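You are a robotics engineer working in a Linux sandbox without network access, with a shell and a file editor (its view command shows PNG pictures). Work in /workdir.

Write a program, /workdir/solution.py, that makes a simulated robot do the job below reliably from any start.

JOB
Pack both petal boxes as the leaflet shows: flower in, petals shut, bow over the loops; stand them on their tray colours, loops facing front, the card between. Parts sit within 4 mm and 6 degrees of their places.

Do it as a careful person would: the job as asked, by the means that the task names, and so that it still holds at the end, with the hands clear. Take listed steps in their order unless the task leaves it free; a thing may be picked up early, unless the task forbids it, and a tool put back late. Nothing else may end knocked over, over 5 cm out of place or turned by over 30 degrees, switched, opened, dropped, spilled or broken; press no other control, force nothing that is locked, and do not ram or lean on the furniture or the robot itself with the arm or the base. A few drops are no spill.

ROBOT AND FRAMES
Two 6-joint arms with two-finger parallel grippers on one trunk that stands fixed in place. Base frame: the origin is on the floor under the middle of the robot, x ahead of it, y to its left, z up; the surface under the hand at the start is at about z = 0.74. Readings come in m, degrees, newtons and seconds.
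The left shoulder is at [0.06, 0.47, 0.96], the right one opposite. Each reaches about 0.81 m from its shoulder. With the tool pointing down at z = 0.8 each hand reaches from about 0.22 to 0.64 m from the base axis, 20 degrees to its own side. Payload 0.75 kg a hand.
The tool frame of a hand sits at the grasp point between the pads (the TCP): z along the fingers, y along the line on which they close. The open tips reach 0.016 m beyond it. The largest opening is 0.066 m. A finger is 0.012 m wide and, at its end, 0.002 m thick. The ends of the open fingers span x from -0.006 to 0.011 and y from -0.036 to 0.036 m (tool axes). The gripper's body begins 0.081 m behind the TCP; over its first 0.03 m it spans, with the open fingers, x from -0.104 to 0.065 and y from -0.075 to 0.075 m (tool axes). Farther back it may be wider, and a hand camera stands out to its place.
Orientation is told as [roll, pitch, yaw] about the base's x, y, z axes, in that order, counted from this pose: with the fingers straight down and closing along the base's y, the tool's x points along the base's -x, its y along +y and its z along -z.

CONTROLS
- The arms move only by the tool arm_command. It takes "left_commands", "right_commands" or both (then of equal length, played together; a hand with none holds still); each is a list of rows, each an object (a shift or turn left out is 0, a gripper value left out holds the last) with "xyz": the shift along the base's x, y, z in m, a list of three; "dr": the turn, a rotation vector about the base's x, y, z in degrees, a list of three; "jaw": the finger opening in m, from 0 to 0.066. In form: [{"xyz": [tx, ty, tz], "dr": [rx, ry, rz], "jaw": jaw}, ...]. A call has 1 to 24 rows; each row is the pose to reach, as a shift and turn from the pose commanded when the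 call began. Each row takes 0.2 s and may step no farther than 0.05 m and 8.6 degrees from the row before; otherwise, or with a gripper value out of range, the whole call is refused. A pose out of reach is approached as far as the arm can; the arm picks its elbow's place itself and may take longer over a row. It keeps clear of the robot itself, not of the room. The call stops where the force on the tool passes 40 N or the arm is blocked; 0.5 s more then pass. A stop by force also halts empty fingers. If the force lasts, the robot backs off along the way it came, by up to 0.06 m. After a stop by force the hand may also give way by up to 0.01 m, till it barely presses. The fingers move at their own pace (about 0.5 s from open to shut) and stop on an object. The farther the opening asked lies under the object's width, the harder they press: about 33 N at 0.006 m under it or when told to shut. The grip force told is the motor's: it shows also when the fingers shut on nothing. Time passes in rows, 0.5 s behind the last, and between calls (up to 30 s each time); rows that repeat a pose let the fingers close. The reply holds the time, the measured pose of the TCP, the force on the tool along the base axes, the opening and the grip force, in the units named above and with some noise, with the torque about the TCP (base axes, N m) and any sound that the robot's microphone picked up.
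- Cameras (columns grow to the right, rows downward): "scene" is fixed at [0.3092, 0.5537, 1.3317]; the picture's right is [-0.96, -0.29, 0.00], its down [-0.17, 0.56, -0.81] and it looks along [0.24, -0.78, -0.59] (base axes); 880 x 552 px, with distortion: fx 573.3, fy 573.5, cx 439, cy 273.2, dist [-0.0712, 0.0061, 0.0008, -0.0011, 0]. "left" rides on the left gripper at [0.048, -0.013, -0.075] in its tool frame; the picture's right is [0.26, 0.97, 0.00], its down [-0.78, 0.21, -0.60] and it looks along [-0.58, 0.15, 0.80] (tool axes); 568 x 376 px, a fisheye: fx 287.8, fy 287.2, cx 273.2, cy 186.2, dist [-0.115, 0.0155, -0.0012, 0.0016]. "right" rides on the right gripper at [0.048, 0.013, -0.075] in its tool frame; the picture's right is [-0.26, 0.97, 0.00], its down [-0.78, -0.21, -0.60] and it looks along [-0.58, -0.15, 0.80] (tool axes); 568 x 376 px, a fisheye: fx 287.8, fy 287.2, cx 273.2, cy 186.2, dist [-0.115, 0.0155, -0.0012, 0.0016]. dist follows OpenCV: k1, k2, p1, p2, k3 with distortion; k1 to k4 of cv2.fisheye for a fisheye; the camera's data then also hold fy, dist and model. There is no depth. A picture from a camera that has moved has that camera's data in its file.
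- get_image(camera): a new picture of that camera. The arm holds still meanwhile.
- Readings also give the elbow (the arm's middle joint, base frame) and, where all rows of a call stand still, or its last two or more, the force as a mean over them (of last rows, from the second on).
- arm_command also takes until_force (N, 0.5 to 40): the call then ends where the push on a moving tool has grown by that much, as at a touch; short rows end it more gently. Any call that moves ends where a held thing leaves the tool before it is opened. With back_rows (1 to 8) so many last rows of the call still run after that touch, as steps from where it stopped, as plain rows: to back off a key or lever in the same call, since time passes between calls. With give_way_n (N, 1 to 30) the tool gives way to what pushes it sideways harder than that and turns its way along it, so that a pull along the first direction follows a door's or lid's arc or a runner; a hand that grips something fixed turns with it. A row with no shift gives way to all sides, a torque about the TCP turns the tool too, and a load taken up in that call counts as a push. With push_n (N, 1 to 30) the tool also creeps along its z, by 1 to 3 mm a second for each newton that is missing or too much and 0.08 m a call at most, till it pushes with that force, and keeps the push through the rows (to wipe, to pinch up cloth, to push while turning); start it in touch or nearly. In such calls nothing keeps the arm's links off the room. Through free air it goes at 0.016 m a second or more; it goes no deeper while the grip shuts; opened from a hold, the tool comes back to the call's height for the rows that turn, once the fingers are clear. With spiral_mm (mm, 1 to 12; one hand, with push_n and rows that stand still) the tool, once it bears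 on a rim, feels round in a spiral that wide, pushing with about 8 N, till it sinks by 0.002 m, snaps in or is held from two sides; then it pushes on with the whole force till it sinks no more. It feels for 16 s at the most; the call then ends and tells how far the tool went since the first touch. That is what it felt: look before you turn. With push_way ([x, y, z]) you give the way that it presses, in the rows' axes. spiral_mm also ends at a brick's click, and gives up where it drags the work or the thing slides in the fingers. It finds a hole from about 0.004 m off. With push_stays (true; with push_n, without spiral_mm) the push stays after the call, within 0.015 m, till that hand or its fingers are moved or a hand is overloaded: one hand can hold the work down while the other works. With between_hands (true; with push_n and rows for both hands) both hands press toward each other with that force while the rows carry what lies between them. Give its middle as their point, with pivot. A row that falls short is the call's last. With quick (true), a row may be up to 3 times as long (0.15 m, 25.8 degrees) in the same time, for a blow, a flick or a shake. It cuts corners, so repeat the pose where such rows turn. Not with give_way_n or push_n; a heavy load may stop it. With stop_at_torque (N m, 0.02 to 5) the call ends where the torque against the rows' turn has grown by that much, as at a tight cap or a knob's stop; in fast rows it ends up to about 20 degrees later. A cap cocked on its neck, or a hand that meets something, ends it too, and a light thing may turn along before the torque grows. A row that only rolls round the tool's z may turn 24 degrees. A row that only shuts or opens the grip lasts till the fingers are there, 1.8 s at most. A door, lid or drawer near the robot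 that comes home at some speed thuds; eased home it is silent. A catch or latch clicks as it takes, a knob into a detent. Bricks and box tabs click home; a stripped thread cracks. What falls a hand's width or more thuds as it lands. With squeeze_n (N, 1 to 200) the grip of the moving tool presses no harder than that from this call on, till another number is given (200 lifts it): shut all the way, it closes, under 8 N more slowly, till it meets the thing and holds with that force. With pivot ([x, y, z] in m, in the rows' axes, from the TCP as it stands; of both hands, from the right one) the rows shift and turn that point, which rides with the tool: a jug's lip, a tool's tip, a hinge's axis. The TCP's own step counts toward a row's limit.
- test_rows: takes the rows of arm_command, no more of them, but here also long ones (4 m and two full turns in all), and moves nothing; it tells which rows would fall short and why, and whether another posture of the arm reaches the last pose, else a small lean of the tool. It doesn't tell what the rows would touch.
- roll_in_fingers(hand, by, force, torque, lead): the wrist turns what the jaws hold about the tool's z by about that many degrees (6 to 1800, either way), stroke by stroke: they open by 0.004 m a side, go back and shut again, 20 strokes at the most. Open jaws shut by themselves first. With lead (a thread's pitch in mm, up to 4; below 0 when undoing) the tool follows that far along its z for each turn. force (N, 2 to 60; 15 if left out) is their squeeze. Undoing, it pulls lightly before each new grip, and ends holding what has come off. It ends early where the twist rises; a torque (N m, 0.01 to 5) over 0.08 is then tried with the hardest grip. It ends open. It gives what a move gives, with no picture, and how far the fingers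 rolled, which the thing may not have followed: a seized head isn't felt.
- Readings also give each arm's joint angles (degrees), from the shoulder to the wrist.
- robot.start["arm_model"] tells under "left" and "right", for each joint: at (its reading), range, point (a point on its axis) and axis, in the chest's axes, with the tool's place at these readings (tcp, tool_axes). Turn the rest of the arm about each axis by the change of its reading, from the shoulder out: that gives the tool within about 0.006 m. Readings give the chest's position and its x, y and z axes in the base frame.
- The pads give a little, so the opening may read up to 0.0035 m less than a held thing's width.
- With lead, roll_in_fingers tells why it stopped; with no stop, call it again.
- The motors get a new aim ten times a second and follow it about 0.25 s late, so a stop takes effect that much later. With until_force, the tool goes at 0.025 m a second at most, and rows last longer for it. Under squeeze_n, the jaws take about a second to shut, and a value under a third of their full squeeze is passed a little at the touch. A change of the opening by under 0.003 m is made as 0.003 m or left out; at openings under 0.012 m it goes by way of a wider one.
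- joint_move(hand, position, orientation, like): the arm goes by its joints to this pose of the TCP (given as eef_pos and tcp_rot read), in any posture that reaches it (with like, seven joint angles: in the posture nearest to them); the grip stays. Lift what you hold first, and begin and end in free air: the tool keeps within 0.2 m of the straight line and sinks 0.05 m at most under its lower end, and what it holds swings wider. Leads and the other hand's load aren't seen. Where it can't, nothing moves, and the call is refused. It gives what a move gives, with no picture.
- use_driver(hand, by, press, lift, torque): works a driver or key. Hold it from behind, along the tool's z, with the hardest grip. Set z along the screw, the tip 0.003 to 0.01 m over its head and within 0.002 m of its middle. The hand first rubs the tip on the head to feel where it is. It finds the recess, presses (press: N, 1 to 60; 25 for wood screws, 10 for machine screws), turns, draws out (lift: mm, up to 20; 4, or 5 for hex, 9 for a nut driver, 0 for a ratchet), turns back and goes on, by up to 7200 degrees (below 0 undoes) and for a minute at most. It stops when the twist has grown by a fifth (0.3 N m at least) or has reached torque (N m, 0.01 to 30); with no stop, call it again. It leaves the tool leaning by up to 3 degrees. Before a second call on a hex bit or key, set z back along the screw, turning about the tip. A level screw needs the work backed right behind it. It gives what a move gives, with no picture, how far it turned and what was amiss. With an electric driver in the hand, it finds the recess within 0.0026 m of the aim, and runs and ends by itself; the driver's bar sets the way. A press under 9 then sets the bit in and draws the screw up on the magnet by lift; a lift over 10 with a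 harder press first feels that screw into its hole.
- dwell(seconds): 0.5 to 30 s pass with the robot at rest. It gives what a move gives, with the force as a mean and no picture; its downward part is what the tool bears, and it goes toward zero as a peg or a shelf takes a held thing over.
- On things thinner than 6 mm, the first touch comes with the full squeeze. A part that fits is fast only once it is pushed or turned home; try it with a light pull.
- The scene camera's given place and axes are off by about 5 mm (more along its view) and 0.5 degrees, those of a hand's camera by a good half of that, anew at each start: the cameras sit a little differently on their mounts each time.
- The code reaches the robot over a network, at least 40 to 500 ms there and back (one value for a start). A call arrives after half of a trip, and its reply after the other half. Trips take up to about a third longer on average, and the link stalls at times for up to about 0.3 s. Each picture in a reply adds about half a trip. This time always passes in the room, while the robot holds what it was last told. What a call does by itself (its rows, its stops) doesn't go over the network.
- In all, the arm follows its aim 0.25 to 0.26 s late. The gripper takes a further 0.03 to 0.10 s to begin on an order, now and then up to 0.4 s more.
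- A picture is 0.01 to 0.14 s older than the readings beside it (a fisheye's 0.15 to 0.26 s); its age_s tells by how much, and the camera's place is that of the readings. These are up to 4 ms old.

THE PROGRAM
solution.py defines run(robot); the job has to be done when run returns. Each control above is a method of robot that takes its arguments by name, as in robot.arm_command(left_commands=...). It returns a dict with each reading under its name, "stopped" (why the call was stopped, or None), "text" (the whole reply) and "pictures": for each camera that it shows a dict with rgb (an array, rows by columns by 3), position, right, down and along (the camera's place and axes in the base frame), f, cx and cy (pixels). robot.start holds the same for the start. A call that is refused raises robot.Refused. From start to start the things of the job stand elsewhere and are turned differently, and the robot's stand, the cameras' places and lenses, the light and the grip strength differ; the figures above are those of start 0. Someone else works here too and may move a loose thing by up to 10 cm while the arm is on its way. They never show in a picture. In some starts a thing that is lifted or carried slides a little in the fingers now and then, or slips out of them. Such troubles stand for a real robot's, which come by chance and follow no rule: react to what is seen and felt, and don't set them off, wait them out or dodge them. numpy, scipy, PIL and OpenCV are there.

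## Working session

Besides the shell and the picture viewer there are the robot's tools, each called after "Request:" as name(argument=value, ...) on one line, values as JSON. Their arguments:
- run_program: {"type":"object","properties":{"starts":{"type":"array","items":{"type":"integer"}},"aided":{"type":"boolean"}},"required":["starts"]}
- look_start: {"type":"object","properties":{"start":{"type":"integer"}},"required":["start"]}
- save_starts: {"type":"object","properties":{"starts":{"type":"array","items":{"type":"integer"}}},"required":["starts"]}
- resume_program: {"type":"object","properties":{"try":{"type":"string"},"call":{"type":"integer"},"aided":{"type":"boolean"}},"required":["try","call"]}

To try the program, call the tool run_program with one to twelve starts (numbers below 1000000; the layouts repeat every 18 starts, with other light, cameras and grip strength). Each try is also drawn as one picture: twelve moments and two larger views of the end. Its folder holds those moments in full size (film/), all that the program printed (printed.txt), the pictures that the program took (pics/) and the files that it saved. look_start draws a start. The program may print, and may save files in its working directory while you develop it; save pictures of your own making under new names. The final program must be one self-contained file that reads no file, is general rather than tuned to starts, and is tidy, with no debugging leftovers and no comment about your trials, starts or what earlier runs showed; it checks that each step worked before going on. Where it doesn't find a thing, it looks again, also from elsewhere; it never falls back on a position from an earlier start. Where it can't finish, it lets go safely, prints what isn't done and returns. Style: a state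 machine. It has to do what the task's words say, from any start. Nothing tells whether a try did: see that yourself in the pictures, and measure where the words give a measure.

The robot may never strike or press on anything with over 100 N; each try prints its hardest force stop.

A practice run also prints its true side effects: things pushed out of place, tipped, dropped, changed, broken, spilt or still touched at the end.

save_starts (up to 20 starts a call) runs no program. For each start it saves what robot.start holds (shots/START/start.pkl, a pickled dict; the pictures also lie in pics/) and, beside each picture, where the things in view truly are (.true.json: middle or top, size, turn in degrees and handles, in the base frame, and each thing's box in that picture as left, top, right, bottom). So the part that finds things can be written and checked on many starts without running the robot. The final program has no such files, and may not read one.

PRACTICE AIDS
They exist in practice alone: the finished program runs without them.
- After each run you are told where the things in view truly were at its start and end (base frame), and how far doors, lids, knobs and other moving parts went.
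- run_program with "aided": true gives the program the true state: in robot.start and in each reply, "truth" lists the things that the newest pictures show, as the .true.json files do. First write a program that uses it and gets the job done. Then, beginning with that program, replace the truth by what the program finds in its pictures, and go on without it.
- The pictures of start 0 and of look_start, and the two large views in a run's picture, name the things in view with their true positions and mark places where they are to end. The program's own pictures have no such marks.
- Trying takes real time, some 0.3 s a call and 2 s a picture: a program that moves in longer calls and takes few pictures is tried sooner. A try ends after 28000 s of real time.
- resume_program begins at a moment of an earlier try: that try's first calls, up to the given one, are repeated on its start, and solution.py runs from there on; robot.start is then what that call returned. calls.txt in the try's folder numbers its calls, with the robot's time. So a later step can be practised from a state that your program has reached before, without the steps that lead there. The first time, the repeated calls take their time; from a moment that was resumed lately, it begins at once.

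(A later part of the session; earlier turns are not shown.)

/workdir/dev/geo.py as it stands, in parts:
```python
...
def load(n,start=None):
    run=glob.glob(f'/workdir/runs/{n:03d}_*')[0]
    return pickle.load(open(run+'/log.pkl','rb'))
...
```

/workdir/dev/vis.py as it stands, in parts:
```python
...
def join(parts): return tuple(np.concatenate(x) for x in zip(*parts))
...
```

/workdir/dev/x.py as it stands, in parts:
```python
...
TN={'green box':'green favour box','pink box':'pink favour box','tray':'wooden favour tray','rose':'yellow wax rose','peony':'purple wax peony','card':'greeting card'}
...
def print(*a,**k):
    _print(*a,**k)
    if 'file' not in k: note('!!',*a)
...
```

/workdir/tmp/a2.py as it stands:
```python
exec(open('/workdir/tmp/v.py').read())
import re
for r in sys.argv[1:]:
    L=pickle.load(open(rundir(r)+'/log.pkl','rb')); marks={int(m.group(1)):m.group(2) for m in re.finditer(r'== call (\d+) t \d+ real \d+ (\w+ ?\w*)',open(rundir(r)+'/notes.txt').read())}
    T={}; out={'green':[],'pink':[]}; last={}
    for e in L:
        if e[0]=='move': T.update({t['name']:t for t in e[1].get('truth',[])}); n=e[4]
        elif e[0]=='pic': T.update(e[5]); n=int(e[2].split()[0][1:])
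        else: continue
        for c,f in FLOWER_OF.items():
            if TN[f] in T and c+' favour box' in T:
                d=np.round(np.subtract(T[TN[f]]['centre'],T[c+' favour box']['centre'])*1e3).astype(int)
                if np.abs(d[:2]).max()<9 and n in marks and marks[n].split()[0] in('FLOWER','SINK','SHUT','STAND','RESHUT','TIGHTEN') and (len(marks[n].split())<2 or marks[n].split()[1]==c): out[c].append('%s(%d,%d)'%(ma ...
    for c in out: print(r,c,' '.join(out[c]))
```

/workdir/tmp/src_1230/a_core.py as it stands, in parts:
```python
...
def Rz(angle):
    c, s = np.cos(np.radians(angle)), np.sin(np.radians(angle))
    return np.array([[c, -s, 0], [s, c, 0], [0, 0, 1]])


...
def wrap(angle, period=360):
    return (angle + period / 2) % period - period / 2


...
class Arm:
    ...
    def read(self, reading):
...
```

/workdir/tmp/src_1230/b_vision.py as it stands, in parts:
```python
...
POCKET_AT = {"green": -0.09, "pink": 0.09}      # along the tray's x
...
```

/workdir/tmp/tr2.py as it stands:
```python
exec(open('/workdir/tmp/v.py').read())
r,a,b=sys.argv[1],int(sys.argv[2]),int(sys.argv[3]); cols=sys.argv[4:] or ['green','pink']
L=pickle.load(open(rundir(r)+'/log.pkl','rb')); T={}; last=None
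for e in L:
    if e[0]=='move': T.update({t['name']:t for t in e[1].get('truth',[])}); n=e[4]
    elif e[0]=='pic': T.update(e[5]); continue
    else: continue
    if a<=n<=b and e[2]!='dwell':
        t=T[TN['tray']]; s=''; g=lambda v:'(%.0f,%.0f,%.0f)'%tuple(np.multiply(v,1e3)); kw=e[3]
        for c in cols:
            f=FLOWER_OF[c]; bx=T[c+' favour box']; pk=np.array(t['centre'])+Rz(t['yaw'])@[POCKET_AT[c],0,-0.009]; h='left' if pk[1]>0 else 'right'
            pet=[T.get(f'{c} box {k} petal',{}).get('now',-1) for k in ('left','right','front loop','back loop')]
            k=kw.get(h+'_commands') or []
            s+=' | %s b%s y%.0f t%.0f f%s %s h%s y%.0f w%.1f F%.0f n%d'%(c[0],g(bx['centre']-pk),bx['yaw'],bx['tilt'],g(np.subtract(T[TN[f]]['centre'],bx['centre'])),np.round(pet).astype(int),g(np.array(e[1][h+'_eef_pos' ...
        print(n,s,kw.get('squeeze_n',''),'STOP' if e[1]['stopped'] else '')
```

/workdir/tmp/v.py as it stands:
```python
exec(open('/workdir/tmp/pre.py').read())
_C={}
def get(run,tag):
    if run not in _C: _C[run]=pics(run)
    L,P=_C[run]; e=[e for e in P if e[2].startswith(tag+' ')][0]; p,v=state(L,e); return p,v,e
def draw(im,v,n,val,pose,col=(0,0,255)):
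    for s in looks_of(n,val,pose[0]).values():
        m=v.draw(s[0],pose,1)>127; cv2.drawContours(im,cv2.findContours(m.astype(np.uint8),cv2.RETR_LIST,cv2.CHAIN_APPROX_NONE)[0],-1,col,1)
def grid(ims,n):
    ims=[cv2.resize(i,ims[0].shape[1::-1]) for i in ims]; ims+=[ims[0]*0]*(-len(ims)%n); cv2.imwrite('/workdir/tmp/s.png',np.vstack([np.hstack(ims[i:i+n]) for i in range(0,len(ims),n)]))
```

```bash
cd /workdir; sed -n '/FETCH_TRAY  -> SET_OUT/,$p' runs/064_start157/notes.txt | grep -v "^== .*\(SURVEY\|FETCH\)" | cut -c1-220 | head -40
```

```text
  c89 l green box: fit 87 sight 70 sur 3 [405.2 323.7 740.  -89.5   0.   -0.   71.6  70.7  72.   71.2] true [405 316 740] yaw -90.0 tilt 0.0 [70.9, 67.1, 71.1, 70.4]
  c96 l tray: fit 50 sight 18 sur 0 [331.5   0.4 740.  -90.5  -0.   -0. ] true [331  -8 749] yaw -91.0 tilt 0.0 
  c106 l green box: fit 100 sight 80 sur 2 [334.4  90.3 759.9 -89.8   0.5  -1.1  70.6  75.1  68.9  70.2] true [334  84 756] yaw -90.0 tilt 1.0 [70.4, 74.4, 61.5, 68.4]
  c106 l tray: fit 95 sight 100 sur 4 [331.4  -0.5 740.1 -90.4  -0.1   0. ] true [331  -8 749] yaw -91.0 tilt 0.0 
  c109 l green box: fit 100 sight 77 sur 1 [333.3  93.  759.5 -89.9   1.2  -1.3  70.8  75.3  69.2  69.5] true [334  84 756] yaw -90.0 tilt 1.0 [70.4, 74.4, 61.5, 68.4]
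  c116 l tray: fit 0 sight 21 sur 0 [331.4  -0.7 740.1 -90.4  -0.1   0. ] true [335  -7 749] yaw -92.0 tilt 0.0 
  c126 l green box: fit 99 sight 82 sur 1 [333.9  87.7 760.6 -90.    0.    1.4  71.9  79.5  68.   67.7] true [334  82 757] yaw -91.0 tilt 3.0 [70.8, 77.6, 56.2, 68.4]
  c126 l tray: fit 94 sight 85 sur 3 [332.   -1.8 740.1 -90.6  -0.1   0. ] true [335  -7 749] yaw -92.0 tilt 0.0 
== call 126 t 258 real 307 SET_OUT green -> FLOWER
  c129 l rose: fit 100 sight 100 sur 0 [553.6 178.6 739.7   0.    0.    0. ] true [554 172 755] yaw 83.0 tilt 0.0 
  c136 l green box: fit 39 sight 54 sur 3 [332.8  89.  760.1 -90.4   0.7   1.4  71.2  81.9  76.9  67.7] true [334  82 757] yaw -91.0 tilt 3.0 [70.8, 77.6, 56.2, 68.4]
  c136 l green box: fit 93 sight 54 sur 5 [332.8  89.  759.9 -90.6   0.4   2.5  70.6  78.4  57.1  68.3] true [334  82 757] yaw -91.0 tilt 3.0 [70.8, 77.6, 56.2, 68.4]
  c136 l rose: fit 89 sight 90 sur 0 [ -7.5   0.7 -22.2  -0.   -0.   15.3] true [331  88 812] yaw 83.0 tilt 0.0 
  c143 l green box: fit 99 sight 79 sur 1 [333.1  89.2 759.8 -90.4   0.1   2.7  68.   77.3  56.8  68.1] true [334  82 757] yaw -91.0 tilt 3.0 [68.1, 76.1, 56.1, 68.5]
  c143 l rose: fit 96 sight 100 sur 0 [332.2  89.4 761.1   0.1   0.2  -0. ] true [333  83 772] yaw 113.0 tilt 3.0 
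== call 143 t 290 real 348 FLOWER green -> SINK
  c146 l green box: fit 98 sight 95 sur 1 [333.7  88.7 759.8 -90.5  -0.1   2.7  68.   76.4  57.2  69.3] true [334  82 757] yaw -91.0 tilt 3.0 [68.1, 76.1, 56.1, 68.5]
  c154 l green box: fit 50 sight 99 sur 5 [335.1  87.7 748.6 -90.7   0.    0.3   8.3  27.5  20.9  23.9] true [336  81 752] yaw -91.0 tilt 8.0 [7.6, 21.3, 20.3, 59.6]
  c154 l green box: fit 47 sight 97 sur 7 [333.   87.6 751.2 -91.4  -0.1   0.1   8.3  31.9  34.5  36.1] true [336  81 752] yaw -91.0 tilt 8.0 [7.6, 21.3, 20.3, 59.6]
  c154 l green box: fit 31 sight 87 sur 1 [333.8  88.  755.3 -90.9   0.2   0.3  55.   53.9  55.2  51.1] true [336  81 752] yaw -91.0 tilt 8.0 [7.6, 21.3, 20.3, 59.6]
!! SINK: the green box does not show in its pocket
== call 154 t 312 real 374 SINK green -> RECOVER
  c163 l green box: fit 22 sight 92 sur 2 [334.7  88.3 759.8 -90.7  -0.2   2.6  68.   76.   57.2  68.7] true [336  81 752] yaw -91.0 tilt 8.0 [7.6, 21.3, 20.3, 59.6]
  c163 l green box: fit 23 sight 92 sur 2 [334.7  88.3 759.8 -90.8  -0.2   2.6  68.   76.   57.2  68.8] true [336  81 752] yaw -91.0 tilt 8.0 [7.6, 21.3, 20.3, 59.6]
  c163 l green box: fit 28 sight 93 sur 2 [341.2  86.8 759.7 -89.5  -0.2   2.8  68.   76.1  57.3  62.8] true [336  81 752] yaw -91.0 tilt 8.0 [7.6, 21.3, 20.3, 59.6]
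!! SINK: the green box does not show on the tray
== call 163 t 330 real 394 SINK green -> RECOVER
  c172 l green box: fit 23 sight 93 sur 2 [335.2  88.3 759.8 -90.4  -0.2   2.6  68.   75.5  56.9  66.8] true [336  81 752] yaw -91.0 tilt 8.0 [7.6, 21.3, 20.3, 59.6]
  c172 l green box: fit 23 sight 93 sur 2 [335.2  88.3 759.8 -90.4  -0.2   2.6  68.   75.5  56.9  66.7] true [336  81 752] yaw -91.0 tilt 8.0 [7.6, 21.3, 20.3, 59.6]
  c172 l green box: fit 34 sight 93 sur 3 [340.6  87.1 759.8 -89.3  -0.2   2.7  68.   75.5  56.9  59.7] true [336  81 752] yaw -91.0 tilt 8.0 [7.6, 21.3, 20.3, 59.6]
  c172 l green box: fit 23 sight 93 sur 2 [335.2  88.3 759.8 -90.4  -0.2   2.6  68.   75.6  56.9  66.7] true [336  81 752] yaw -91.0 tilt 8.0 [7.6, 21.3, 20.3, 59.6]
  c172 l green box: fit 34 sight 93 sur 3 [340.6  87.1 759.8 -89.3  -0.2   2.8  68.   75.5  56.9  59.7] true [336  81 752] yaw -91.0 tilt 8.0 [7.6, 21.3, 20.3, 59.6]
  c172 l green box: fit 23 sight 93 sur 2 [335.2  88.3 759.8 -90.4  -0.2   2.6  68.   75.5  56.9  66.8] true [336  81 752] yaw -91.0 tilt 8.0 [7.6, 21.3, 20.3, 59.6]
  c172 l green box: fit 34 sight 93 sur 3 [340.5  87.1 759.8 -89.3  -0.2   2.7  68.   75.5  56.9  59.7] true [336  81 752] yaw -91.0 tilt 8.0 [7.6, 21.3, 20.3, 59.6]
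!! SINK: the green box does not show on the tray
== call 172 t 349 real 415 SINK green -> RECOVER
  c181 l green box: fit 25 sight 93 sur 2 [335.4  88.2 759.8 -90.4  -0.2   2.7  68.   75.3  56.9  66.4] true [336  81 752] yaw -91.0 tilt 8.0 [7.6, 21.3, 20.3, 59.6]
  c181 l green box: fit 25 sight 92 sur 2 [335.4  88.1 759.8 -90.4  -0.2   2.7  68.   75.3  57.   66.4] true [336  81 752] yaw -91.0 tilt 8.0 [7.6, 21.3, 20.3, 59.6]
  c181 l green box: fit 34 sight 93 sur 2 [340.2  86.9 759.7 -89.4  -0.2   2.7  68.   75.2  56.5  58.8] true [336  81 752] yaw -91.0 tilt 8.0 [7.6, 21.3, 20.3, 59.6]
  c181 l green box: fit 25 sight 92 sur 2 [335.4  88.1 759.7 -90.4  -0.2   2.6  68.   75.3  57.1  66.4] true [336  81 752] yaw -91.0 tilt 8.0 [7.6, 21.3, 20.3, 59.6]
```

```bash
cd /workdir; sed -n 296,345p src/b_vision.py; cat tmp/pre.py; cat > tmp/g1.py <<'EOF'
exec(open('/workdir/tmp/v.py').read())
ims=[]
for r,t in (('64:157','c126'),('64:157','c146'),('64:157','c154'),('64:148','c227'),('64:148','c245'),('64:148','c268')):
    p,v,e=get(r,t); im=np.ascontiguousarray(v.rgb[...,::-1].astype(np.uint8)); ims.append(im)
grid(ims,3)
EOF
python3 tmp/g1.py
```

```text
    A box's further values are its petals' angles; the card's is the depth to which it is sunk in a slot.
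    """
    kind, (p, R) = kind_of(name), frame(values)
    if kind == "tray":
        parts = {colour + " felt": hollow(x, [POCKET_HALF] * 2, POCKET_FLOOR, POCKET_RIM, R.T @ (eye - p))
                 for colour, x in POCKET_AT.items()}
        parts["slot"] = SLOT
    elif kind == "box":
        parts = {name.split()[0]: box_shape(values[6:])}
    elif kind == "card":
        parts = {"grey": card_shape(values[6])}
    else:
        parts = {"bow": BOW} if kind == "bow" else {name: FLOWERS[name]}
    return {colour: placed(shape, p, R) for colour, shape in parts.items()}


# ---------------------------------------------------------------- the fingers, seen by their own camera

# The corners of a finger's end in the tool frame, with y counted from its pad.
FINGER = np.array([[8.79, 0, 15.9], [-1.34, 0, 15.88], [-22.31, 5.33, -48], [9.07, 1.86, 14.13], [20.41, 23.05, -39.5]]) / 1000


def finger_edges(width):
    """Points on the outlines of both fingers, their tangents, and a point inside the finger for each."""
    lines = ((*FINGER[0:2], np.linspace(0.25, 0.75, 5)), (*FINGER[1:3], np.linspace(0.06, 0.6, 16)),
             (*FINGER[3:5], np.linspace(0.06, 0.7, 16)))
    side = np.array([0, width / 2, 0])
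    points = np.vstack([a + (b - a) * t[:, None] for a, b, t in lines]) + side
    tangents = np.vstack([np.tile(b - a, (len(t), 1)) for a, b, t in lines])
    inner = np.tile(side + [0.004, 0.005, -0.008], (len(points), 1))
    return [np.vstack([part, part * [1, -1, 1]]) for part in (points, tangents, inner)]


def mounted(hand, mount):
    return HAND_CAMERA[hand][0] + mount[:3], turn(mount[3:]) @ HAND_CAMERA[hand][1]


def find_mount(view):
    """How the camera sits on its hand, from the outline of the open fingers."""
    spread = np.array([0.003] * 3 + [0.25] * 3)
    points, tangents, inner = finger_edges(view.width)
    z = np.zeros(6)
    for reach in (25, 20, 12, 8, 5, 3, 3):
        pose = mounted(view.camera, z * spread)
        uv, n = view.normals(points, tangents, pose)
        n *= np.sign(((uv - view.lens.project(inner, pose)) * n).sum(1))[:, None]
        k = np.arange(-reach - 2, reach + 3.0)
        red = sample(view.rgb[..., 0], uv[:, None] + n[:, None] * k[:, None])
        rise = (red[:, 4:] + red[:, 3:-1] - red[:, 1:-3] - red[:, :-4]) / 2 * (red[:, :-4] < 95)
        good = rise.max(1) > 30
import sys,pickle,time,glob; sys.path.insert(0,'/workdir/dev')
for _f in sorted(glob.glob('/workdir/src/*.py')): exec(compile(open(_f).read(),_f,'exec'))
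np.set_printoptions(precision=2,suppress=True,linewidth=200)
from sheet import sheet,rundir
TN={'green box':'green favour box','pink box':'pink favour box','tray':'wooden favour tray','rose':'yellow wax rose','peony':'purple wax peony','card':'greeting card'}
def tru(T,n,near):
    ts=[t for k,t in T.items() if k==TN.get(n) or n.endswith('bow') and k.startswith('bow')]
    return min(ts,key=lambda t:np.linalg.norm(near[:2]-t['centre'][:2])) if ts else None
def terr(T,n,v):
    t=tru(T,n,v)
    if t is None: return '?'
    e=(v[:2]-t['centre'][:2])*1e3
    return '%.0f,%.0f'%tuple(e)+('' if n in FLOWERS else '/%.0f'%wrap(v[3]-t['yaw'],180))
class FakeRobot:
    def __init__(s,start): s.start=start
def crop(v,n,val,pose,size=240,pad=1.35):
    shapes=looks_of(n,val,pose[0]); uv=np.vstack([v.lens.project(s[1],pose) for s in shapes.values()]); c=(uv.min(0)+uv.max(0))/2; r=max(np.ptp(uv,axis=0).max()/2*pad,8); k=size/2/r
    M=np.array([[k,0,size/2-k*c[0]],[0,k,size/2-k*c[1]]]); im=cv2.warpAffine(np.ascontiguousarray(v.rgb[...,::-1]).astype(np.uint8),M,(size,size),flags=cv2.INTER_CUBIC)
    for s in shapes.values():
        m=cv2.warpAffine(v.draw(s[0],pose,4),np.array([[k/4,0,M[0,2]-k*.375],[0,k/4,M[1,2]-k*.375]]),(size,size))>127
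        cv2.drawContours(im,cv2.findContours(m.astype(np.uint8),cv2.RETR_LIST,cv2.CHAIN_APPROX_NONE)[0],-1,(0,0,255),1)
    return im
def pics(run):
    L=pickle.load(open(rundir(run)+'/log.pkl','rb')); out=[]
    for e in L:
        if e[0]=='pic':
            if e[3]['rgb'].ndim<3: e[3]['rgb']=cv2.imdecode(e[3]['rgb'],1)
            out.append(e)
    return L,out
_LENS={}
def state(L,e):
    """a Packer as it was when picture e was taken, and the view"""
    st=dict(L[0][1]); p=Packer(FakeRobot(st)); p.arms.take(e[4]); at,x,P,si,lo,ho=e[6]
    p.world.at,p.world.x,p.world.P,p.eyes.sightings,p.eyes.loose,p.holding=dict(at),x.copy(),P.copy(),dict(si),set(lo),ho
    p.eyes.uncalibrated=set(); p.eyes.lenses=_LENS.setdefault(id(L),{})
    for h in SIDE: p.arms[h].offset=p.world.offset(h)
    return p,p.eyes.view(e[1],e[3])
PAL=np.array([(90,140,190),(150,230,150),(200,170,250),(40,110,20),(110,30,200),(160,30,110),(0,220,230),(0,200,0),(220,220,220),(0,120,160)],np.uint8)
def classes(v): k=PAL[v.kind]; k[v.dark]=0; return k
def bgr(v): return np.ascontiguousarray(v.rgb[...,::-1]).astype(np.uint8)
```

View /workdir/tmp/s.png

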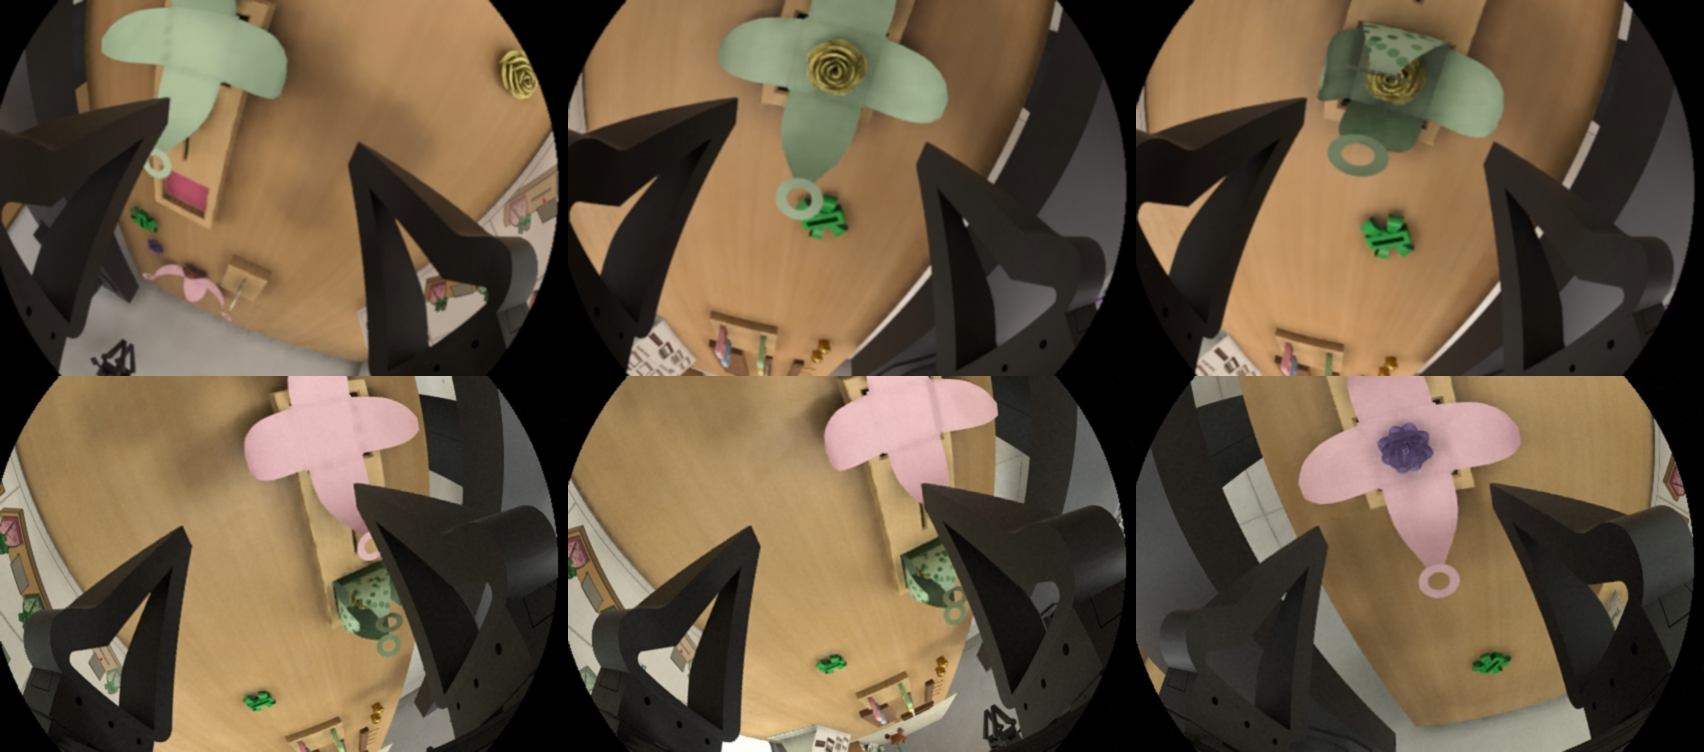

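```bash
cd /workdir; cat > tmp/a5.py <<'EOF'
exec(open('/workdir/tmp/v.py').read())
import re,os
for d in sorted(glob.glob('/workdir/runs/058_*')+glob.glob('/workdir/runs/059_*')+glob.glob('/workdir/runs/064_*')):
    L=pickle.load(open(d+'/log.pkl','rb')); notes=open(d+'/notes.txt').read()
    ends=[(int(m[1]),m[2],m[3]) for m in re.finditer(r'== call (\d+) t \d+ real \d+ (\w+) (\w*) ->',notes)]
    out=[]
    P=[e for e in L if e[0]=='pic']
    for i,(n,s,c) in enumerate(ends):
        if s=='SET_OUT':
            a=ends[i-1][0]; es=[e for e in P if a<int(e[2].split()[0][1:])<=n]
            f=''
            for e in es[2::3]:
                T=e[5]; t=T[TN['tray']]; b=T[TN[c+' box']]; pk=np.array(t['centre'])+Rz(t['yaw'])@[POCKET_AT[c],0,0]
                f+=' (%.0f,%.0f z%.0f y%.0f)'%(*((b['centre']-pk)[:2]*1e3),b['centre'][2]*1e3-740,wrap(b['yaw']-t['yaw'],180))
            t0=es[0][5][TN['tray']]; t1=es[-1][5][TN['tray']]
            out.append('%s n%d%s tray moved %s'%(c[0],len(es),f,np.round(np.subtract(t1['centre'],t0['centre'])[:2]*1e3).astype(int)))
    print(d[-12:],' | '.join(out))
EOF
python3 tmp/a5.py; python3 tmp/tr2.py 64:157 96 126 green | cut -c1-150
```

```text
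058_start115 g n3 (2,0 z16 y0) tray moved [0 0] | p n3 (-0,-2 z16 y0) tray moved [0 0]
058_start116 g n3 (4,-1 z17 y0) tray moved [0 0] | p n3 (1,0 z16 y-1) tray moved [0 0]
058_start118 g n3 (-1,1 z16 y-1) tray moved [0 0] | p n3 (1,0 z16 y0) tray moved [0 0]
058_start122 g n3 (0,1 z16 y-1) tray moved [0 0] | p n3 (2,-0 z16 y0) tray moved [0 0]
058_start124 g n3 (4,0 z16 y-1) tray moved [0 0] | p n3 (2,-0 z16 y-1) tray moved [0 0]
058_start125 g n3 (1,-1 z16 y0) tray moved [0 0] | p n3 (2,1 z16 y-1) tray moved [0 0]
059_start126 g n3 (1,1 z16 y0) tray moved [0 0] | p n3 (-3,-1 z16 y0) tray moved [0 0]
059_start127 g n3 (1,1 z16 y-1) tray moved [0 0] | p n3 (1,1 z16 y-1) tray moved [0 0]
059_start128 g n3 (2,0 z16 y0) tray moved [0 0] | p n3 (1,1 z16 y-1) tray moved [0 0]
059_start129 g n3 (1,0 z16 y0) tray moved [0 0] | p n3 (2,0 z16 y0) tray moved [0 0]
059_start135 g n3 (1,-2 z16 y0) tray moved [0 0] | p n3 (3,1 z16 y0) tray moved [0 0]
059_start136 g n3 (1,1 z16 y0) tray moved [0 0] | p n3 (0,0 z16 y0) tray moved [0 0]
059_start137 g n3 (1,1 z16 y0) tray moved [0 0] | p n3 (1,0 z16 y0) tray moved [0 0]
059_start139 g n3 (1,1 z16 y0) tray moved [0 0] | p n3 (1,-1 z16 y-1) tray moved [0 0]
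059_start141 g n3 (3,0 z16 y0) tray moved [0 0] | p n3 (0,-1 z16 y0) tray moved [0 0]
064_start144 g n3 (2,0 z16 y0) tray moved [0 0] | p n3 (3,1 z16 y0) tray moved [0 0]
064_start145 g n3 (1,0 z16 y0) tray moved [0 0] | p n3 (3,2 z16 y0) tray moved [0 0]
064_start146 g n3 (0,0 z16 y0) tray moved [0 0] | p n3 (3,-0 z16 y0) tray moved [0 0]
064_start147 g n3 (-1,0 z16 y0) tray moved [0 0] | p n3 (3,-0 z16 y0) tray moved [0 0]
064_start148 g n3 (2,-1 z16 y0) tray moved [0 0] | p n9 (-3,-2 z17 y-1) (5,0 z18 y0) (-1,0 z17 y1) tray moved [ 2 -1]
064_start149 g n3 (-1,-1 z16 y0) tray moved [0 0] | p n3 (3,1 z16 y-1) tray moved [0 0]
064_start150 g n3 (0,-1 z16 y-1) tray moved [0 0] | p n3 (-1,-1 z16 y0) tray moved [0 0]
064_start157 g n6 (1,2 z16 y1) (-4,-1 z17 y1) tray moved [4 1]
064_start159 g n3 (2,-2 z16 y1) tray moved [0 0] | p n3 (2,-1 z16 y0) tray moved [0 0]
97  | g b(9,2,25) y-90 t18 f(212,88,-10) [70 68 71 71] h(66,-6,82) y-87 w1.7 F3 n4  
98  | g b(12,0,27) y-90 t21 f(209,90,-12) [73 68 71 71] h(68,-7,86) y-87 w1.7 F-4 n2  
99  | g b(12,0,27) y-90 t21 f(209,90,-12) [73 68 71 70] h(68,-7,86) y-87 w1.7 F-1 n2  
100  | g b(12,0,27) y-90 t21 f(209,90,-12) [73 68 71 70] h(68,-7,86) y-87 w1.7 F-2 n2  
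101  | g b(4,2,17) y-90 t1 f(217,88,-2) [68 68 71 70] h(69,-5,58) y-86 w3.6 F6 n4  
102  | g b(1,2,16) y-90 t1 f(220,88,-1) [74 68 62 70] h(66,-5,53) y-86 w19.8 F2 n1  
103  | g b(1,2,16) y-90 t1 f(220,88,-1) [74 68 62 70] h(74,-4,85) y-87 w19.8 F-4 n4  
104  | g b(1,2,16) y-90 t1 f(220,88,-1) [74 68 62 70] h(89,-3,140) y-88 w66.0 F-1 n3 200 
107  | g b(1,2,16) y-90 t1 f(220,88,-1) [74 68 62 70] h(96,18,148) y-83 w66.0 F-0 n2  
110  | g b(1,2,16) y-90 t1 f(220,88,-1) [74 68 62 70] h(77,5,83) y-83 w39.1 F3 n6 10 
111  | g b(1,2,16) y-90 t1 f(220,88,-1) [74 68 62 70] h(73,1,58) y-83 w21.1 F3 n3  
112  | g b(1,3,17) y-91 t0 f(220,87,-2) [73 68 61 70] h(71,1,55) y-82 w5.2 F5 n1 10 
113  | g b(10,0,64) y-90 t33 f(206,89,-49) [84 69 60 69] h(64,-0,131) y-83 w1.7 F-5 n7  
114  | g b(8,-2,66) y-90 t31 f(208,91,-51) [84 69 60 69] h(64,-2,132) y-83 w1.7 F-1 n2  
117  | g b(4,-1,23) y-90 t13 f(212,90,-8) [66 68 60 69] h(64,-1,80) y-83 w1.7 F2 n4  
118  | g b(6,-3,24) y-90 t15 f(210,92,-9) [67 68 60 69] h(66,-3,82) y-83 w1.7 F-5 n2  
119  | g b(4,-1,23) y-91 t14 f(212,90,-8) [66 68 60 69] h(64,-2,80) y-83 w1.7 F-1 n2  
120  | g b(6,-3,24) y-90 t16 f(210,92,-9) [69 68 60 69] h(66,-3,83) y-83 w1.7 F0 n2  
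121  | g b(-4,-2,16) y-92 t4 f(220,91,-1) [64 68 56 40] h(66,-4,56) y-82 w3.6 F6 n4  
122  | g b(-4,-1,17) y-91 t3 f(220,90,-2) [78 68 56 69] h(64,-2,51) y-82 w19.8 F2 n1  
123  | g b(-4,-1,17) y-91 t3 f(220,90,-2) [78 68 56 71] h(72,2,81) y-83 w19.8 F-4 n3  
124  | g b(-4,-1,17) y-91 t3 f(220,90,-2) [78 68 56 71] h(86,15,137) y-83 w66.0 F-4 n3 200 
```

```bash
cd /workdir; python3 tmp/a2.py 64:149 | cut -c1-200; sed -n '/SINK pink -> SHUT/,$p' runs/064_start149/notes.txt | grep -v "box: fit" | grep -v "^== .*\(SURVEY\|FETCH\)" | cut -c1-200 | head -70
```

```text
64:149 green FLOWE(2,1) SINK(1,0) SHUT(1,1) STAND(7,1) STAND(7,1) TIGHT(7,1)
64:149 pink FLOWE(0,-1) SINK(1,1) SHUT(1,0) STAND(0,3) STAND(0,3) TIGHT(0,3)
== call 173 t 317 real 394 SINK pink -> SHUT
  G c193 t349 g [6.5 4.9] true [0.6, 6.3, 0.8, 4.7] yaw -89.0 -88.8 tray [0.336, -0.002] -92.0 hand [345.9  93.5 783.4] card 0 fl [1. 1.]
  G c195 t351 p [4.6 5.6] true [0.4, 4.9, 0.6, 5.6] yaw -96.0 83.0 tray [0.336, -0.002] -92.0 hand [338.4 -94.8 784.6] card 0 fl [1. 0.]
== call 196 t 353 real 449 SHUT  -> BOW
  c200 l first bow: fit 99 sight 99 sur 0 [543.9 184.3 740.2   4.7   0.   -0. ] true [537 184 746] yaw 5.0 tilt 0.0 
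  c208 l first bow: fit 92 sight 78 sur 0 [ -6.6  -0.  -18.6  -0.4  -0.1   9.8] true [343  57 851] yaw -89.0 tilt 3.0 
  c217 l first bow: fit 95 sight 96 sur 0 [345.8  86.4 803.6 -89.2  -1.   -0.5] true [339  87 810] yaw -89.0 tilt 2.0 
== call 217 t 390 real 502 BOW green -> BOW
  c221 r second bow: fit 97 sight 100 sur 0 [ 375.8 -247.1  739.9    8.6    0.    -0. ] true [ 370 -247  746] yaw 8.0 tilt 0.0 
  c229 r second bow: fit 93 sight 74 sur 0 [ -5.    0.  -18.2   0.9   0.6  -0.6] true [333 -63 854] yaw 83.0 tilt 0.0 
  c240 r second bow: fit 94 sight 92 sur 0 [338.3 -90.8 803.5  83.    1.1   0.7] true [332 -92 810] yaw 83.0 tilt 1.0 
== call 240 t 430 real 559 BOW pink -> SEAT
== call 240 t 430 real 559 SEAT  -> STAND
  c244 r second bow: fit 98 sight 98 sur 1 [338.1 -91.9 804.   83.1  -1.9  -1.7] true [332 -92 810] yaw 83.0 tilt 1.0 
  c247 l first bow: fit 85 sight 99 sur 0 [345.9  88.5 804.  -88.9   0.5  -0.2] true [339  87 810] yaw -89.0 tilt 3.0 
  G c254 t458 g [4.8 9.3] true [-0.0, 4.7, -0.0, 9.0] yaw -89.0 -88.9 tray [0.336, -0.002] -92.0 hand [346.2  91.9 784.9] card 0 fl [1. 0.]
  G c256 t459 p [5.4 5.1] true [-0.0, 5.5, -0.0, 5.3] yaw -96.0 83.2 tray [0.336, -0.002] -92.0 hand [338.3 -95.1 783.8] card 0 fl [1. 0.]
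  G c290 t508 g None true [-0.0, 15.3, -0.0, 5.6] yaw -178.0 -178.5 tray [0.338, -0.003] -94.0 hand [347.2  84.9 792.8] card 0 fl [6. 1.]
  G c292 t509 p [7.4 3.1] true [-0.0, 7.4, -0.0, 3.6] yaw -7.0 172.7 tray [0.338, -0.003] -94.0 hand [342.4 -92.2 786.3] card 0 fl [0. 1.]
  G c306 t527 g None true [-0.0, 13.2, -0.0, 3.8] yaw -179.0 -178.4 tray [0.336, -0.002] -94.0 hand [348.6  88.1 783.7] card 0 fl [8. 1.]
  G c308 t528 p [5.4 5.4] true [-0.0, 5.3, -0.0, 5.5] yaw -8.0 171.6 tray [0.336, -0.002] -94.0 hand [341.8 -93.5 784.8] card 0 fl [-1.  2.]
  G c317 t541 g None true [-0.0, 15.1, -0.0, 5.0] yaw 176.0 -179.1 tray [0.336, -0.002] -94.0 hand [348.1  88.  783.7] card 0 fl [7. 1.]
  G c319 t542 p [5.4 5.2] true [-0.0, 5.3, -0.0, 5.3] yaw -8.0 171.7 tray [0.336, -0.002] -94.0 hand [341.5 -92.2 784.9] card 0 fl [0. 3.]
!! STAND: the gaps between the petals do not show
== call 319 t 542 real 779 STAND  -> RECOVER
== call 328 t 559 real 799 SEAT  -> STAND
  c331 r second bow: fit 95 sight 98 sur 1 [335.8 -91.6 804.  172.6   1.9  -2.2] true [328 -91 810] yaw 172.0 tilt 4.0 
  c334 l first bow: fit 76 sight 82 sur 3 [ 348.4   89.2  804.  -182.8   -0.2   -0.5] true [343  90 810] yaw 176.0 tilt 4.0 
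  G c349 t594 g [4.8 5.1] true [-0.0, 4.6, -0.0, 5.3] yaw 179.0 -179.6 tray [0.336, -0.002] -95.0 hand [349.9  87.6 785.2] card 0 fl [7. 1.]
  G c351 t596 p [4.9 4.7] true [-0.0, 4.8, -0.0, 4.9] yaw -9.0 171.1 tray [0.336, -0.002] -95.0 hand [339.7 -93.1 784.1] card 0 fl [0. 3.]
== call 352 t 599 real 863 STAND  -> CARD
  c356 r card: fit 93 sight 100 sur 1 [ 485.4 -275.5  748.5   84.1   -0.     0.2    0. ] true [ 479 -275  773] yaw -95.0 tilt 0.0 
  c372 r tray: fit 97 sight 100 sur 0 [341.9  -1.8 740.  -94.2  -0.    0. ] true [336  -2 749] yaw -95.0 tilt 0.0 
  c372 r card: fit 100 sight 50 sur 1 [ -9.4  -0.1 -48.8   0.1   0.4   8.6  -0. ] true [347  -4 806] yaw -94.0 tilt 0.0 
  c392 r tray: fit 86 sight 100 sur 0 [341.9  -1.9 740.  -94.3  -0.    0. ] true [336  -2 749] yaw -95.0 tilt 0.0 
  c392 r card: fit 98 sight 51 sur 1 [ -9.8  -0.1 -49.1   0.1   0.3  10.5  -0. ] true [347 -16 807] yaw -95.0 tilt 0.0 
  c413 r tray: fit 100 sight 100 sur 0 [342.   -2.  740.  -94.3  -0.    0. ] true [336  -2 749] yaw -95.0 tilt 0.0 
  c413 r card: fit 100 sight 52 sur 1 [-11.2  -0.1 -50.2   0.1   0.3  10.4   0. ] true [348   1 808] yaw -94.0 tilt 3.0 
  c436 r tray: fit 97 sight 100 sur 0 [341.9  -2.  740.  -94.4  -0.    0. ] true [336  -2 749] yaw -95.0 tilt 0.0 
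  c436 r card: fit 100 sight 52 sur 1 [-11.9  -0.2 -49.7   0.1   0.3  11.2   0. ] true [351  -8 811] yaw -94.0 tilt 3.0 
== call 453 t 716 real 1036 CARD  -> UPRIGHT
  c457 r card: fit 92 sight 100 sur 3 [340.   -1.8 746.1 -93.7   0.8   3.    0. ] true [335  -4 771] yaw -93.0 tilt 0.0 
  c457 r card: fit 92 sight 100 sur 1 [340.7  -1.9 746.  -93.9   0.6   2.6   0. ] true [335  -4 771] yaw -93.0 tilt 0.0 
  c457 r card: fit 100 sight 100 sur 1 [342.   -1.4 746.  -93.3  -1.    0.6   0. ] true [335  -4 771] yaw -93.0 tilt 0.0 
  c457 r card: fit 100 sight 100 sur 2 [342.6  -2.3 746.  -93.1   0.5  -0.6   0. ] true [335  -4 771] yaw -93.0 tilt 0.0 
  c457 r card: fit 100 sight 100 sur 6 [343.2  -2.3 746.1 -93.1   1.2  -1.2   0. ] true [335  -4 771] yaw -93.0 tilt 0.0 
== call 457 t 725 real 1046 UPRIGHT  -> TIGHTEN
  c460 r second bow: fit 96 sight 94 sur 1 [335.3 -92.7 804.  173.    1.3  -1.9] true [327 -93 810] yaw 173.0 tilt 4.0 
  c463 l first bow: fit 82 sight 95 sur 0 [ 348.7   87.1  804.  -180.9   -0.    -0.2] true [341  87 810] yaw 178.0 tilt 4.0 
  G c470 t749 g [9.3 9.1] true [-0.0, 8.4, -0.0, 8.9] yaw 178.0 178.6 tray [0.335, -0.003] -94.0 hand [352.7  86.1 784.2] card 0 fl [7. 2.]
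  G c472 t750 p [8.7 8.6] true [-0.0, 8.4, -0.0, 8.4] yaw -7.0 172.6 tray [0.335, -0.003] -94.0 hand [338.7 -94.1 783.6] card 0 fl [0. 2.]
  G c485 t767 g [5.3 4.6] true [-0.0, 4.9, -0.0, 4.8] yaw 180.0 -179.5 tray [0.335, -0.004] -94.0 hand [351.8  86.3 784.9] card 0 fl [7. 1.]
  G c487 t769 p [5.  4.9] true [-0.0, 4.8, -0.0, 5.0] yaw -8.0 171.2 tray [0.335, -0.004] -94.0 hand [338.  -94.6 784. ] card 0 fl [0. 3.]
== call 488 t 771 real 1110 TIGHTEN  -> CHECK
  c492 r card: fit 100 sight 100 sur 2 [339.4  -4.1 746.1 -93.8  -0.6   4.1   0. ] true [335  -4 771] yaw -93.0 tilt 0.0 
  c492 r card: fit 100 sight 100 sur 1 [340.1  -4.2 746.  -93.7  -1.    3.8   0. ] true [335  -4 771] yaw -93.0 tilt 0.0 
  c492 r card: fit 71 sight 100 sur 0 [341.6  -3.5 746.  -93.5  -0.6   0.9   0. ] true [335  -4 771] yaw -93.0 tilt 0.0 
  c492 r card: fit 100 sight 100 sur 2 [342.2  -4.2 746.  -93.2   0.1  -0.9   0. ] true [335  -4 771] yaw -93.0 tilt 0.0 
  c492 r card: fit 100 sight 100 sur 5 [342.9  -4.1 746.1 -93.3   0.4  -1.3   0. ] true [335  -4 771] yaw -93.0 tilt 0.0 
== call 492 t 781 real 1120 CHECK  -> FINISH
== call 498 t 792 real 1129 FINISH  -> END
END tray [0.335, -0.004] -94 | g [0, 1] z6 yaw 4 tilt 0 [-0.0, 4.9, -0.0, 4.8] fl [-1, 7] z16 t0 bow [0, -1] z64 y-1 t3 | p [0, -1] z6 yaw -4 tilt 0 [-0.0, 5.0, -0.0, 4.8] fl [-3, 0] z11 t0 bow [-1, -
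```

```bash
cd /workdir; python3 tmp/tr2.py 64:149 256 320 | cut -c1-230
```

```text
257  | g b(1,0,6) y-89 t0 f(1,0,16) [5 9 0 0] h(3,11,43) y96 w66.0 F-1 n2 | p b(-1,-0,6) y-96 t0 f(1,0,11) [5 6 0 0] h(-1,-9,42) y-96 w66.0 F-3 n2  
258  | g b(1,0,6) y-89 t0 f(1,0,16) [5 9 0 0] h(3,10,43) y96 w66.0 F0 n2 | p b(-1,-0,6) y-96 t0 f(1,0,11) [5 6 0 0] h(1,-8,42) y-96 w66.0 F-2 n2  
259  | g b(1,0,6) y-89 t0 f(1,0,16) [5 9 0 0] h(2,12,41) y96 w66.0 F2 n2 | p b(-1,-0,6) y-96 t0 f(1,0,11) [5 6 0 0] h(1,-8,43) y-97 w66.0 F0 n2  
260  | g b(1,0,6) y-89 t0 f(1,0,16) [5 6 0 0] h(6,6,46) y96 w66.0 F-2 n2 | p b(-1,-0,6) y-96 t0 f(1,0,11) [5 6 0 0] h(1,-9,43) y-96 w66.0 F2 n2  
261  | g b(1,-1,6) y-89 t0 f(1,1,16) [5 7 0 0] h(6,5,46) y96 w66.0 F0 n2 | p b(-1,-0,6) y-96 t0 f(1,0,11) [6 6 0 0] h(0,-9,43) y-96 w66.0 F0 n2  
262  | g b(1,0,7) y-90 t0 f(0,1,15) [0 0 0 0] h(2,5,48) y96 w52.8 F1 n1 | p b(-1,1,7) y-96 t0 f(2,0,10) [0 0 0 0] h(1,-8,43) y-96 w54.0 F-0 n1 3 
263  | g b(1,0,6) y-91 t0 f(0,1,16) [0 0 0 0] h(2,5,48) y96 w52.5 F2 n1 | p b(0,1,7) y-96 t0 f(1,0,10) [0 0 0 0] h(2,-8,43) y-96 w54.0 F1 n0 8 
264  | g b(-6,-5,29) y176 t0 f(1,0,15) [0 0 0 0] h(-7,3,70) y2 w52.5 F1 n18 | p b(0,1,7) y-96 t0 f(1,0,11) [0 0 0 0] h(2,-8,44) y-96 w54.0 F1 n0  
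267  | g b(-6,-4,32) y176 t0 f(1,1,16) [0 0 0 0] h(-7,4,74) y2 w52.5 F-4 n1 | p b(0,1,7) y-96 t0 f(1,1,11) [0 0 0 0] h(2,-7,44) y-96 w54.0 F-1 n0  
268  | g b(-6,-3,25) y176 t0 f(1,0,15) [0 0 0 0] h(-7,5,66) y2 w52.5 F3 n2 | p b(0,1,7) y-96 t0 f(2,1,11) [0 0 0 0] h(2,-7,44) y-96 w54.0 F-1 n0  
269  | g b(-7,-4,24) y176 t0 f(1,0,16) [0 0 0 0] h(-8,3,66) y2 w52.5 F-4 n2 | p b(0,1,7) y-96 t0 f(2,1,11) [0 0 0 0] h(2,-7,44) y-96 w54.0 F0 n0  
270  | g b(-6,-5,27) y176 t1 f(1,1,15) [0 0 0 0] h(-7,3,68) y2 w52.5 F-5 n2 | p b(0,1,7) y-96 t0 f(2,1,11) [0 0 0 0] h(2,-7,44) y-96 w54.0 F-0 n0  
271  | g b(-6,-3,25) y176 t0 f(1,0,15) [0 0 0 0] h(-7,4,66) y2 w52.5 F1 n2 | p b(0,2,7) y-96 t0 f(2,0,11) [0 0 0 0] h(2,-8,44) y-96 w54.0 F-0 n0  
272  | g b(-9,-2,12) y177 t13 f(4,0,15) [0 0 0 0] h(-4,6,51) y2 w53.1 F12 n8 | p b(0,2,7) y-96 t0 f(2,0,11) [0 0 0 0] h(2,-8,44) y-96 w54.0 F1 n0  
273  | g b(-9,-2,12) y177 t13 f(5,0,15) [0 0 0 0] h(-3,5,51) y2 w53.1 F11 n0 | p b(1,1,7) y-96 t0 f(1,0,11) [0 0 0 0] h(2,-8,44) y-96 w53.4 F-1 n1 8 
274  | g b(-8,-2,12) y177 t13 f(5,0,15) [0 0 0 0] h(-3,5,51) y2 w53.1 F12 n0 | p b(0,2,30) y-2 t0 f(-1,1,11) [0 0 0 0] h(6,-3,66) y-2 w53.4 F1 n18  
277  | g b(-8,-2,12) y177 t13 f(5,0,15) [0 0 0 0] h(-2,5,51) y2 w53.1 F11 n0 | p b(-2,4,33) y-2 t0 f(0,1,11) [0 0 0 0] h(4,-1,70) y-2 w53.4 F-5 n1  
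278  | g b(-8,-2,12) y177 t13 f(5,0,15) [0 0 0 0] h(-2,5,51) y2 w53.1 F10 n0 | p b(-1,2,25) y-2 t1 f(0,2,10) [0 0 0 0] h(6,-2,61) y-2 w53.4 F3 n2  
279  | g b(-8,-2,12) y177 t13 f(5,0,15) [0 0 0 0] h(-2,5,51) y2 w53.1 F11 n0 | p b(-1,2,24) y-2 t1 f(0,2,11) [0 0 0 0] h(6,-2,61) y-2 w53.4 F-4 n2  
280  | g b(-7,-2,12) y177 t13 f(4,0,15) [0 0 0 0] h(-2,5,51) y2 w53.1 F11 n0 | p b(-2,2,24) y-2 t1 f(0,1,11) [0 0 0 0] h(5,-3,61) y-2 w53.4 F-3 n2  
281  | g b(-7,-2,12) y177 t13 f(4,0,15) [0 0 0 0] h(-2,5,51) y2 w53.1 F10 n0 | p b(-3,1,26) y-2 t0 f(0,2,10) [0 0 0 0] h(4,-3,62) y-2 w53.4 F-4 n2  
282  | g b(-7,-2,12) y177 t13 f(5,0,15) [0 0 0 0] h(-2,5,51) y2 w53.1 F11 n0 | p b(-1,2,9) y-3 t5 f(0,1,10) [0 0 0 0] h(7,-3,45) y-2 w53.4 F4 n8  
283  | g b(-7,-2,12) y177 t13 f(5,0,15) [0 0 0 0] h(-2,5,51) y2 w53.1 F2 n2 | p b(-1,2,8) y-3 t4 f(0,1,11) [0 0 0 0] h(7,-3,45) y-2 w53.4 F0 n2  
284  | g b(-7,-2,12) y177 t13 f(5,-1,15) [0 0 0 0] h(-1,5,51) y2 w52.8 F3 n1 | p b(-1,2,8) y-3 t4 f(1,1,11) [0 0 0 0] h(7,-3,45) y-2 w53.1 F-1 n1 20 
285  | g b(-4,-1,12) y-175 t13 f(5,0,15) [0 0 0 0] h(1,7,51) y10 w52.8 F2 n3 | p b(0,-0,8) y-9 t4 f(1,1,11) [0 0 0 0] h(8,-5,45) y-9 w53.1 F1 n3  
286  | g b(-4,-1,13) y-175 t13 f(5,0,14) [0 0 0 0] h(1,7,51) y12 w53.7 F1 n2 | p b(0,-0,8) y-8 t2 f(0,2,10) [0 0 0 0] h(9,-5,44) y-12 w54.3 F-1 n2 1.5 
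287  | g b(-5,-1,13) y-178 t13 f(6,1,14) [15  5  0  0] h(-1,5,51) y12 w65.7 F0 n2 | p b(0,1,6) y-8 t0 f(0,1,11) [3 7 0 0] h(7,-4,44) y-13 w66.0 F-0 n2  
288  | g b(-5,-1,13) y-178 t13 f(6,1,14) [16  5  0  0] h(-1,5,51) y6 w65.7 F-0 n2 | p b(0,1,6) y-8 t0 f(0,1,11) [3 7 0 0] h(7,-4,44) y-7 w66.0 F-1 n2  
293  | g b(-5,-1,13) y-178 t13 f(6,1,14) [8 6 0 0] h(0,9,41) y6 w65.7 F1 n2 | p b(0,1,6) y-7 t0 f(0,1,11) [4 8 0 0] h(6,-4,44) y-6 w66.0 F2 n2  
294  | g b(-5,-1,13) y-178 t13 f(6,1,14) [8 6 0 0] h(1,9,43) y6 w65.7 F-6 n2 | p b(0,1,6) y-7 t0 f(0,1,11) [4 8 0 0] h(7,-5,43) y-6 w66.0 F2 n2  
295  | g b(-5,-1,13) y-178 t13 f(6,1,14) [15  7  0  0] h(2,6,43) y6 w65.7 F1 n2 | p b(0,1,6) y-7 t0 f(0,1,11) [4 8 0 0] h(5,-7,41) y-6 w66.0 F1 n2  
296  | g b(-5,-1,13) y-178 t13 f(6,1,14) [8 7 0 0] h(-0,9,41) y6 w65.7 F1 n2 | p b(0,1,6) y-7 t0 f(0,1,11) [4 8 0 0] h(6,-5,42) y-6 w66.0 F0 n2  
297  | g b(-5,-1,13) y-179 t13 f(6,1,14) [8 7 0 0] h(-0,9,41) y6 w65.7 F0 n2 | p b(0,1,6) y-7 t0 f(0,1,11) [4 8 0 0] h(6,-5,42) y-6 w66.0 F-2 n2  
298  | g b(-5,-1,13) y-179 t13 f(6,1,14) [8 7 0 0] h(-0,9,41) y6 w65.7 F-1 n1 | p b(0,1,6) y-7 t0 f(0,1,11) [4 8 0 0] h(6,-5,42) y-6 w66.0 F-1 n1  
299  | g b(-2,2,12) y177 t11 f(7,0,14) [0 0 0 0] h(1,9,41) y6 w56.4 F-0 n1 | p b(0,-0,7) y-7 t0 f(0,1,10) [0 0 0 0] h(6,-5,42) y-6 w54.0 F1 n1 3 
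300  | g b(-3,2,12) y177 t12 f(7,0,14) [0 0 0 0] h(-0,9,41) y6 w55.5 F1 n1 | p b(0,-1,7) y-7 t0 f(0,2,10) [0 0 0 0] h(6,-6,43) y-6 w53.1 F2 n1 20 
301  | g b(-1,0,12) y-178 t12 f(7,1,14) [0 0 0 0] h(2,7,42) y11 w55.5 F-0 n3 | p b(0,-0,7) y-10 t0 f(0,2,10) [0 0 0 0] h(6,-5,43) y-9 w53.1 F-0 n3  
302  | g b(-1,-1,13) y-178 t12 f(7,1,14) [0 0 0 0] h(2,7,42) y11 w56.4 F1 n2 | p b(0,-0,7) y-9 t0 f(-1,2,10) [0 0 0 0] h(6,-5,43) y-11 w54.0 F-0 n2 1.5 
303  | g b(-2,0,12) y-178 t12 f(8,0,14) [12  3  0  0] h(2,7,42) y12 w66.0 F-0 n2 | p b(0,-0,6) y-8 t0 f(-1,2,11) [5 5 0 0] h(7,-6,43) y-12 w66.0 F-0 n2  
304  | g b(-2,0,12) y-178 t12 f(8,0,14) [14  3  0  0] h(2,7,42) y6 w66.0 F-0 n2 | p b(0,-0,6) y-8 t0 f(-1,2,11) [5 5 0 0] h(8,-6,43) y-6 w66.0 F-1 n2  
309  | g b(-2,-1,12) y-179 t12 f(8,1,14) [13  4  0  0] h(2,8,42) y6 w66.0 F-0 n1 | p b(0,-0,6) y-8 t0 f(-1,2,11) [6 5 0 0] h(8,-6,43) y-6 w66.0 F-0 n1  
310  | g b(-0,1,11) y179 t10 f(8,0,14) [0 0 0 0] h(2,8,42) y6 w55.8 F0 n1 | p b(0,-1,7) y-7 t0 f(0,2,10) [0 0 0 0] h(8,-6,43) y-6 w53.7 F-1 n1 3 
311  | g b(-1,0,11) y179 t10 f(9,1,14) [0 0 0 0] h(2,8,42) y6 w55.2 F0 n1 | p b(0,-1,7) y-7 t0 f(0,2,10) [0 0 0 0] h(8,-6,43) y-6 w53.1 F-0 n1 20 
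312  | g b(-1,0,12) y-178 t10 f(8,1,14) [0 0 0 0] h(2,7,42) y9 w55.2 F3 n3 | p b(0,-0,7) y-10 t0 f(0,3,10) [0 0 0 0] h(7,-5,43) y-9 w53.1 F-0 n3  
313  | g b(-1,0,12) y-178 t12 f(8,1,14) [0 0 0 0] h(1,7,42) y11 w56.4 F0 n2 | p b(0,-0,7) y-9 t0 f(0,2,10) [0 0 0 0] h(8,-6,43) y-11 w54.3 F-0 n2 1.5 
314  | g b(2,2,6) y176 t0 f(7,0,16) [14  5  0  0] h(1,7,42) y12 w66.0 F-0 n2 | p b(0,-0,6) y-8 t0 f(0,3,11) [5 5 0 0] h(8,-6,43) y-11 w66.0 F-0 n2  
315  | g b(2,2,6) y176 t0 f(7,0,16) [16  5  0  0] h(2,7,42) y6 w66.0 F0 n2 | p b(0,-0,6) y-8 t0 f(0,3,11) [5 5 0 0] h(8,-6,43) y-7 w66.0 F-1 n2  
320  | g b(2,1,6) y176 t0 f(7,1,16) [14  5  0  0] h(2,8,42) y6 w66.0 F-0 n2 | p b(0,-0,6) y-8 t0 f(0,3,11) [6 5 0 0] h(8,-5,43) y-6 w66.0 F-1 n0  
```

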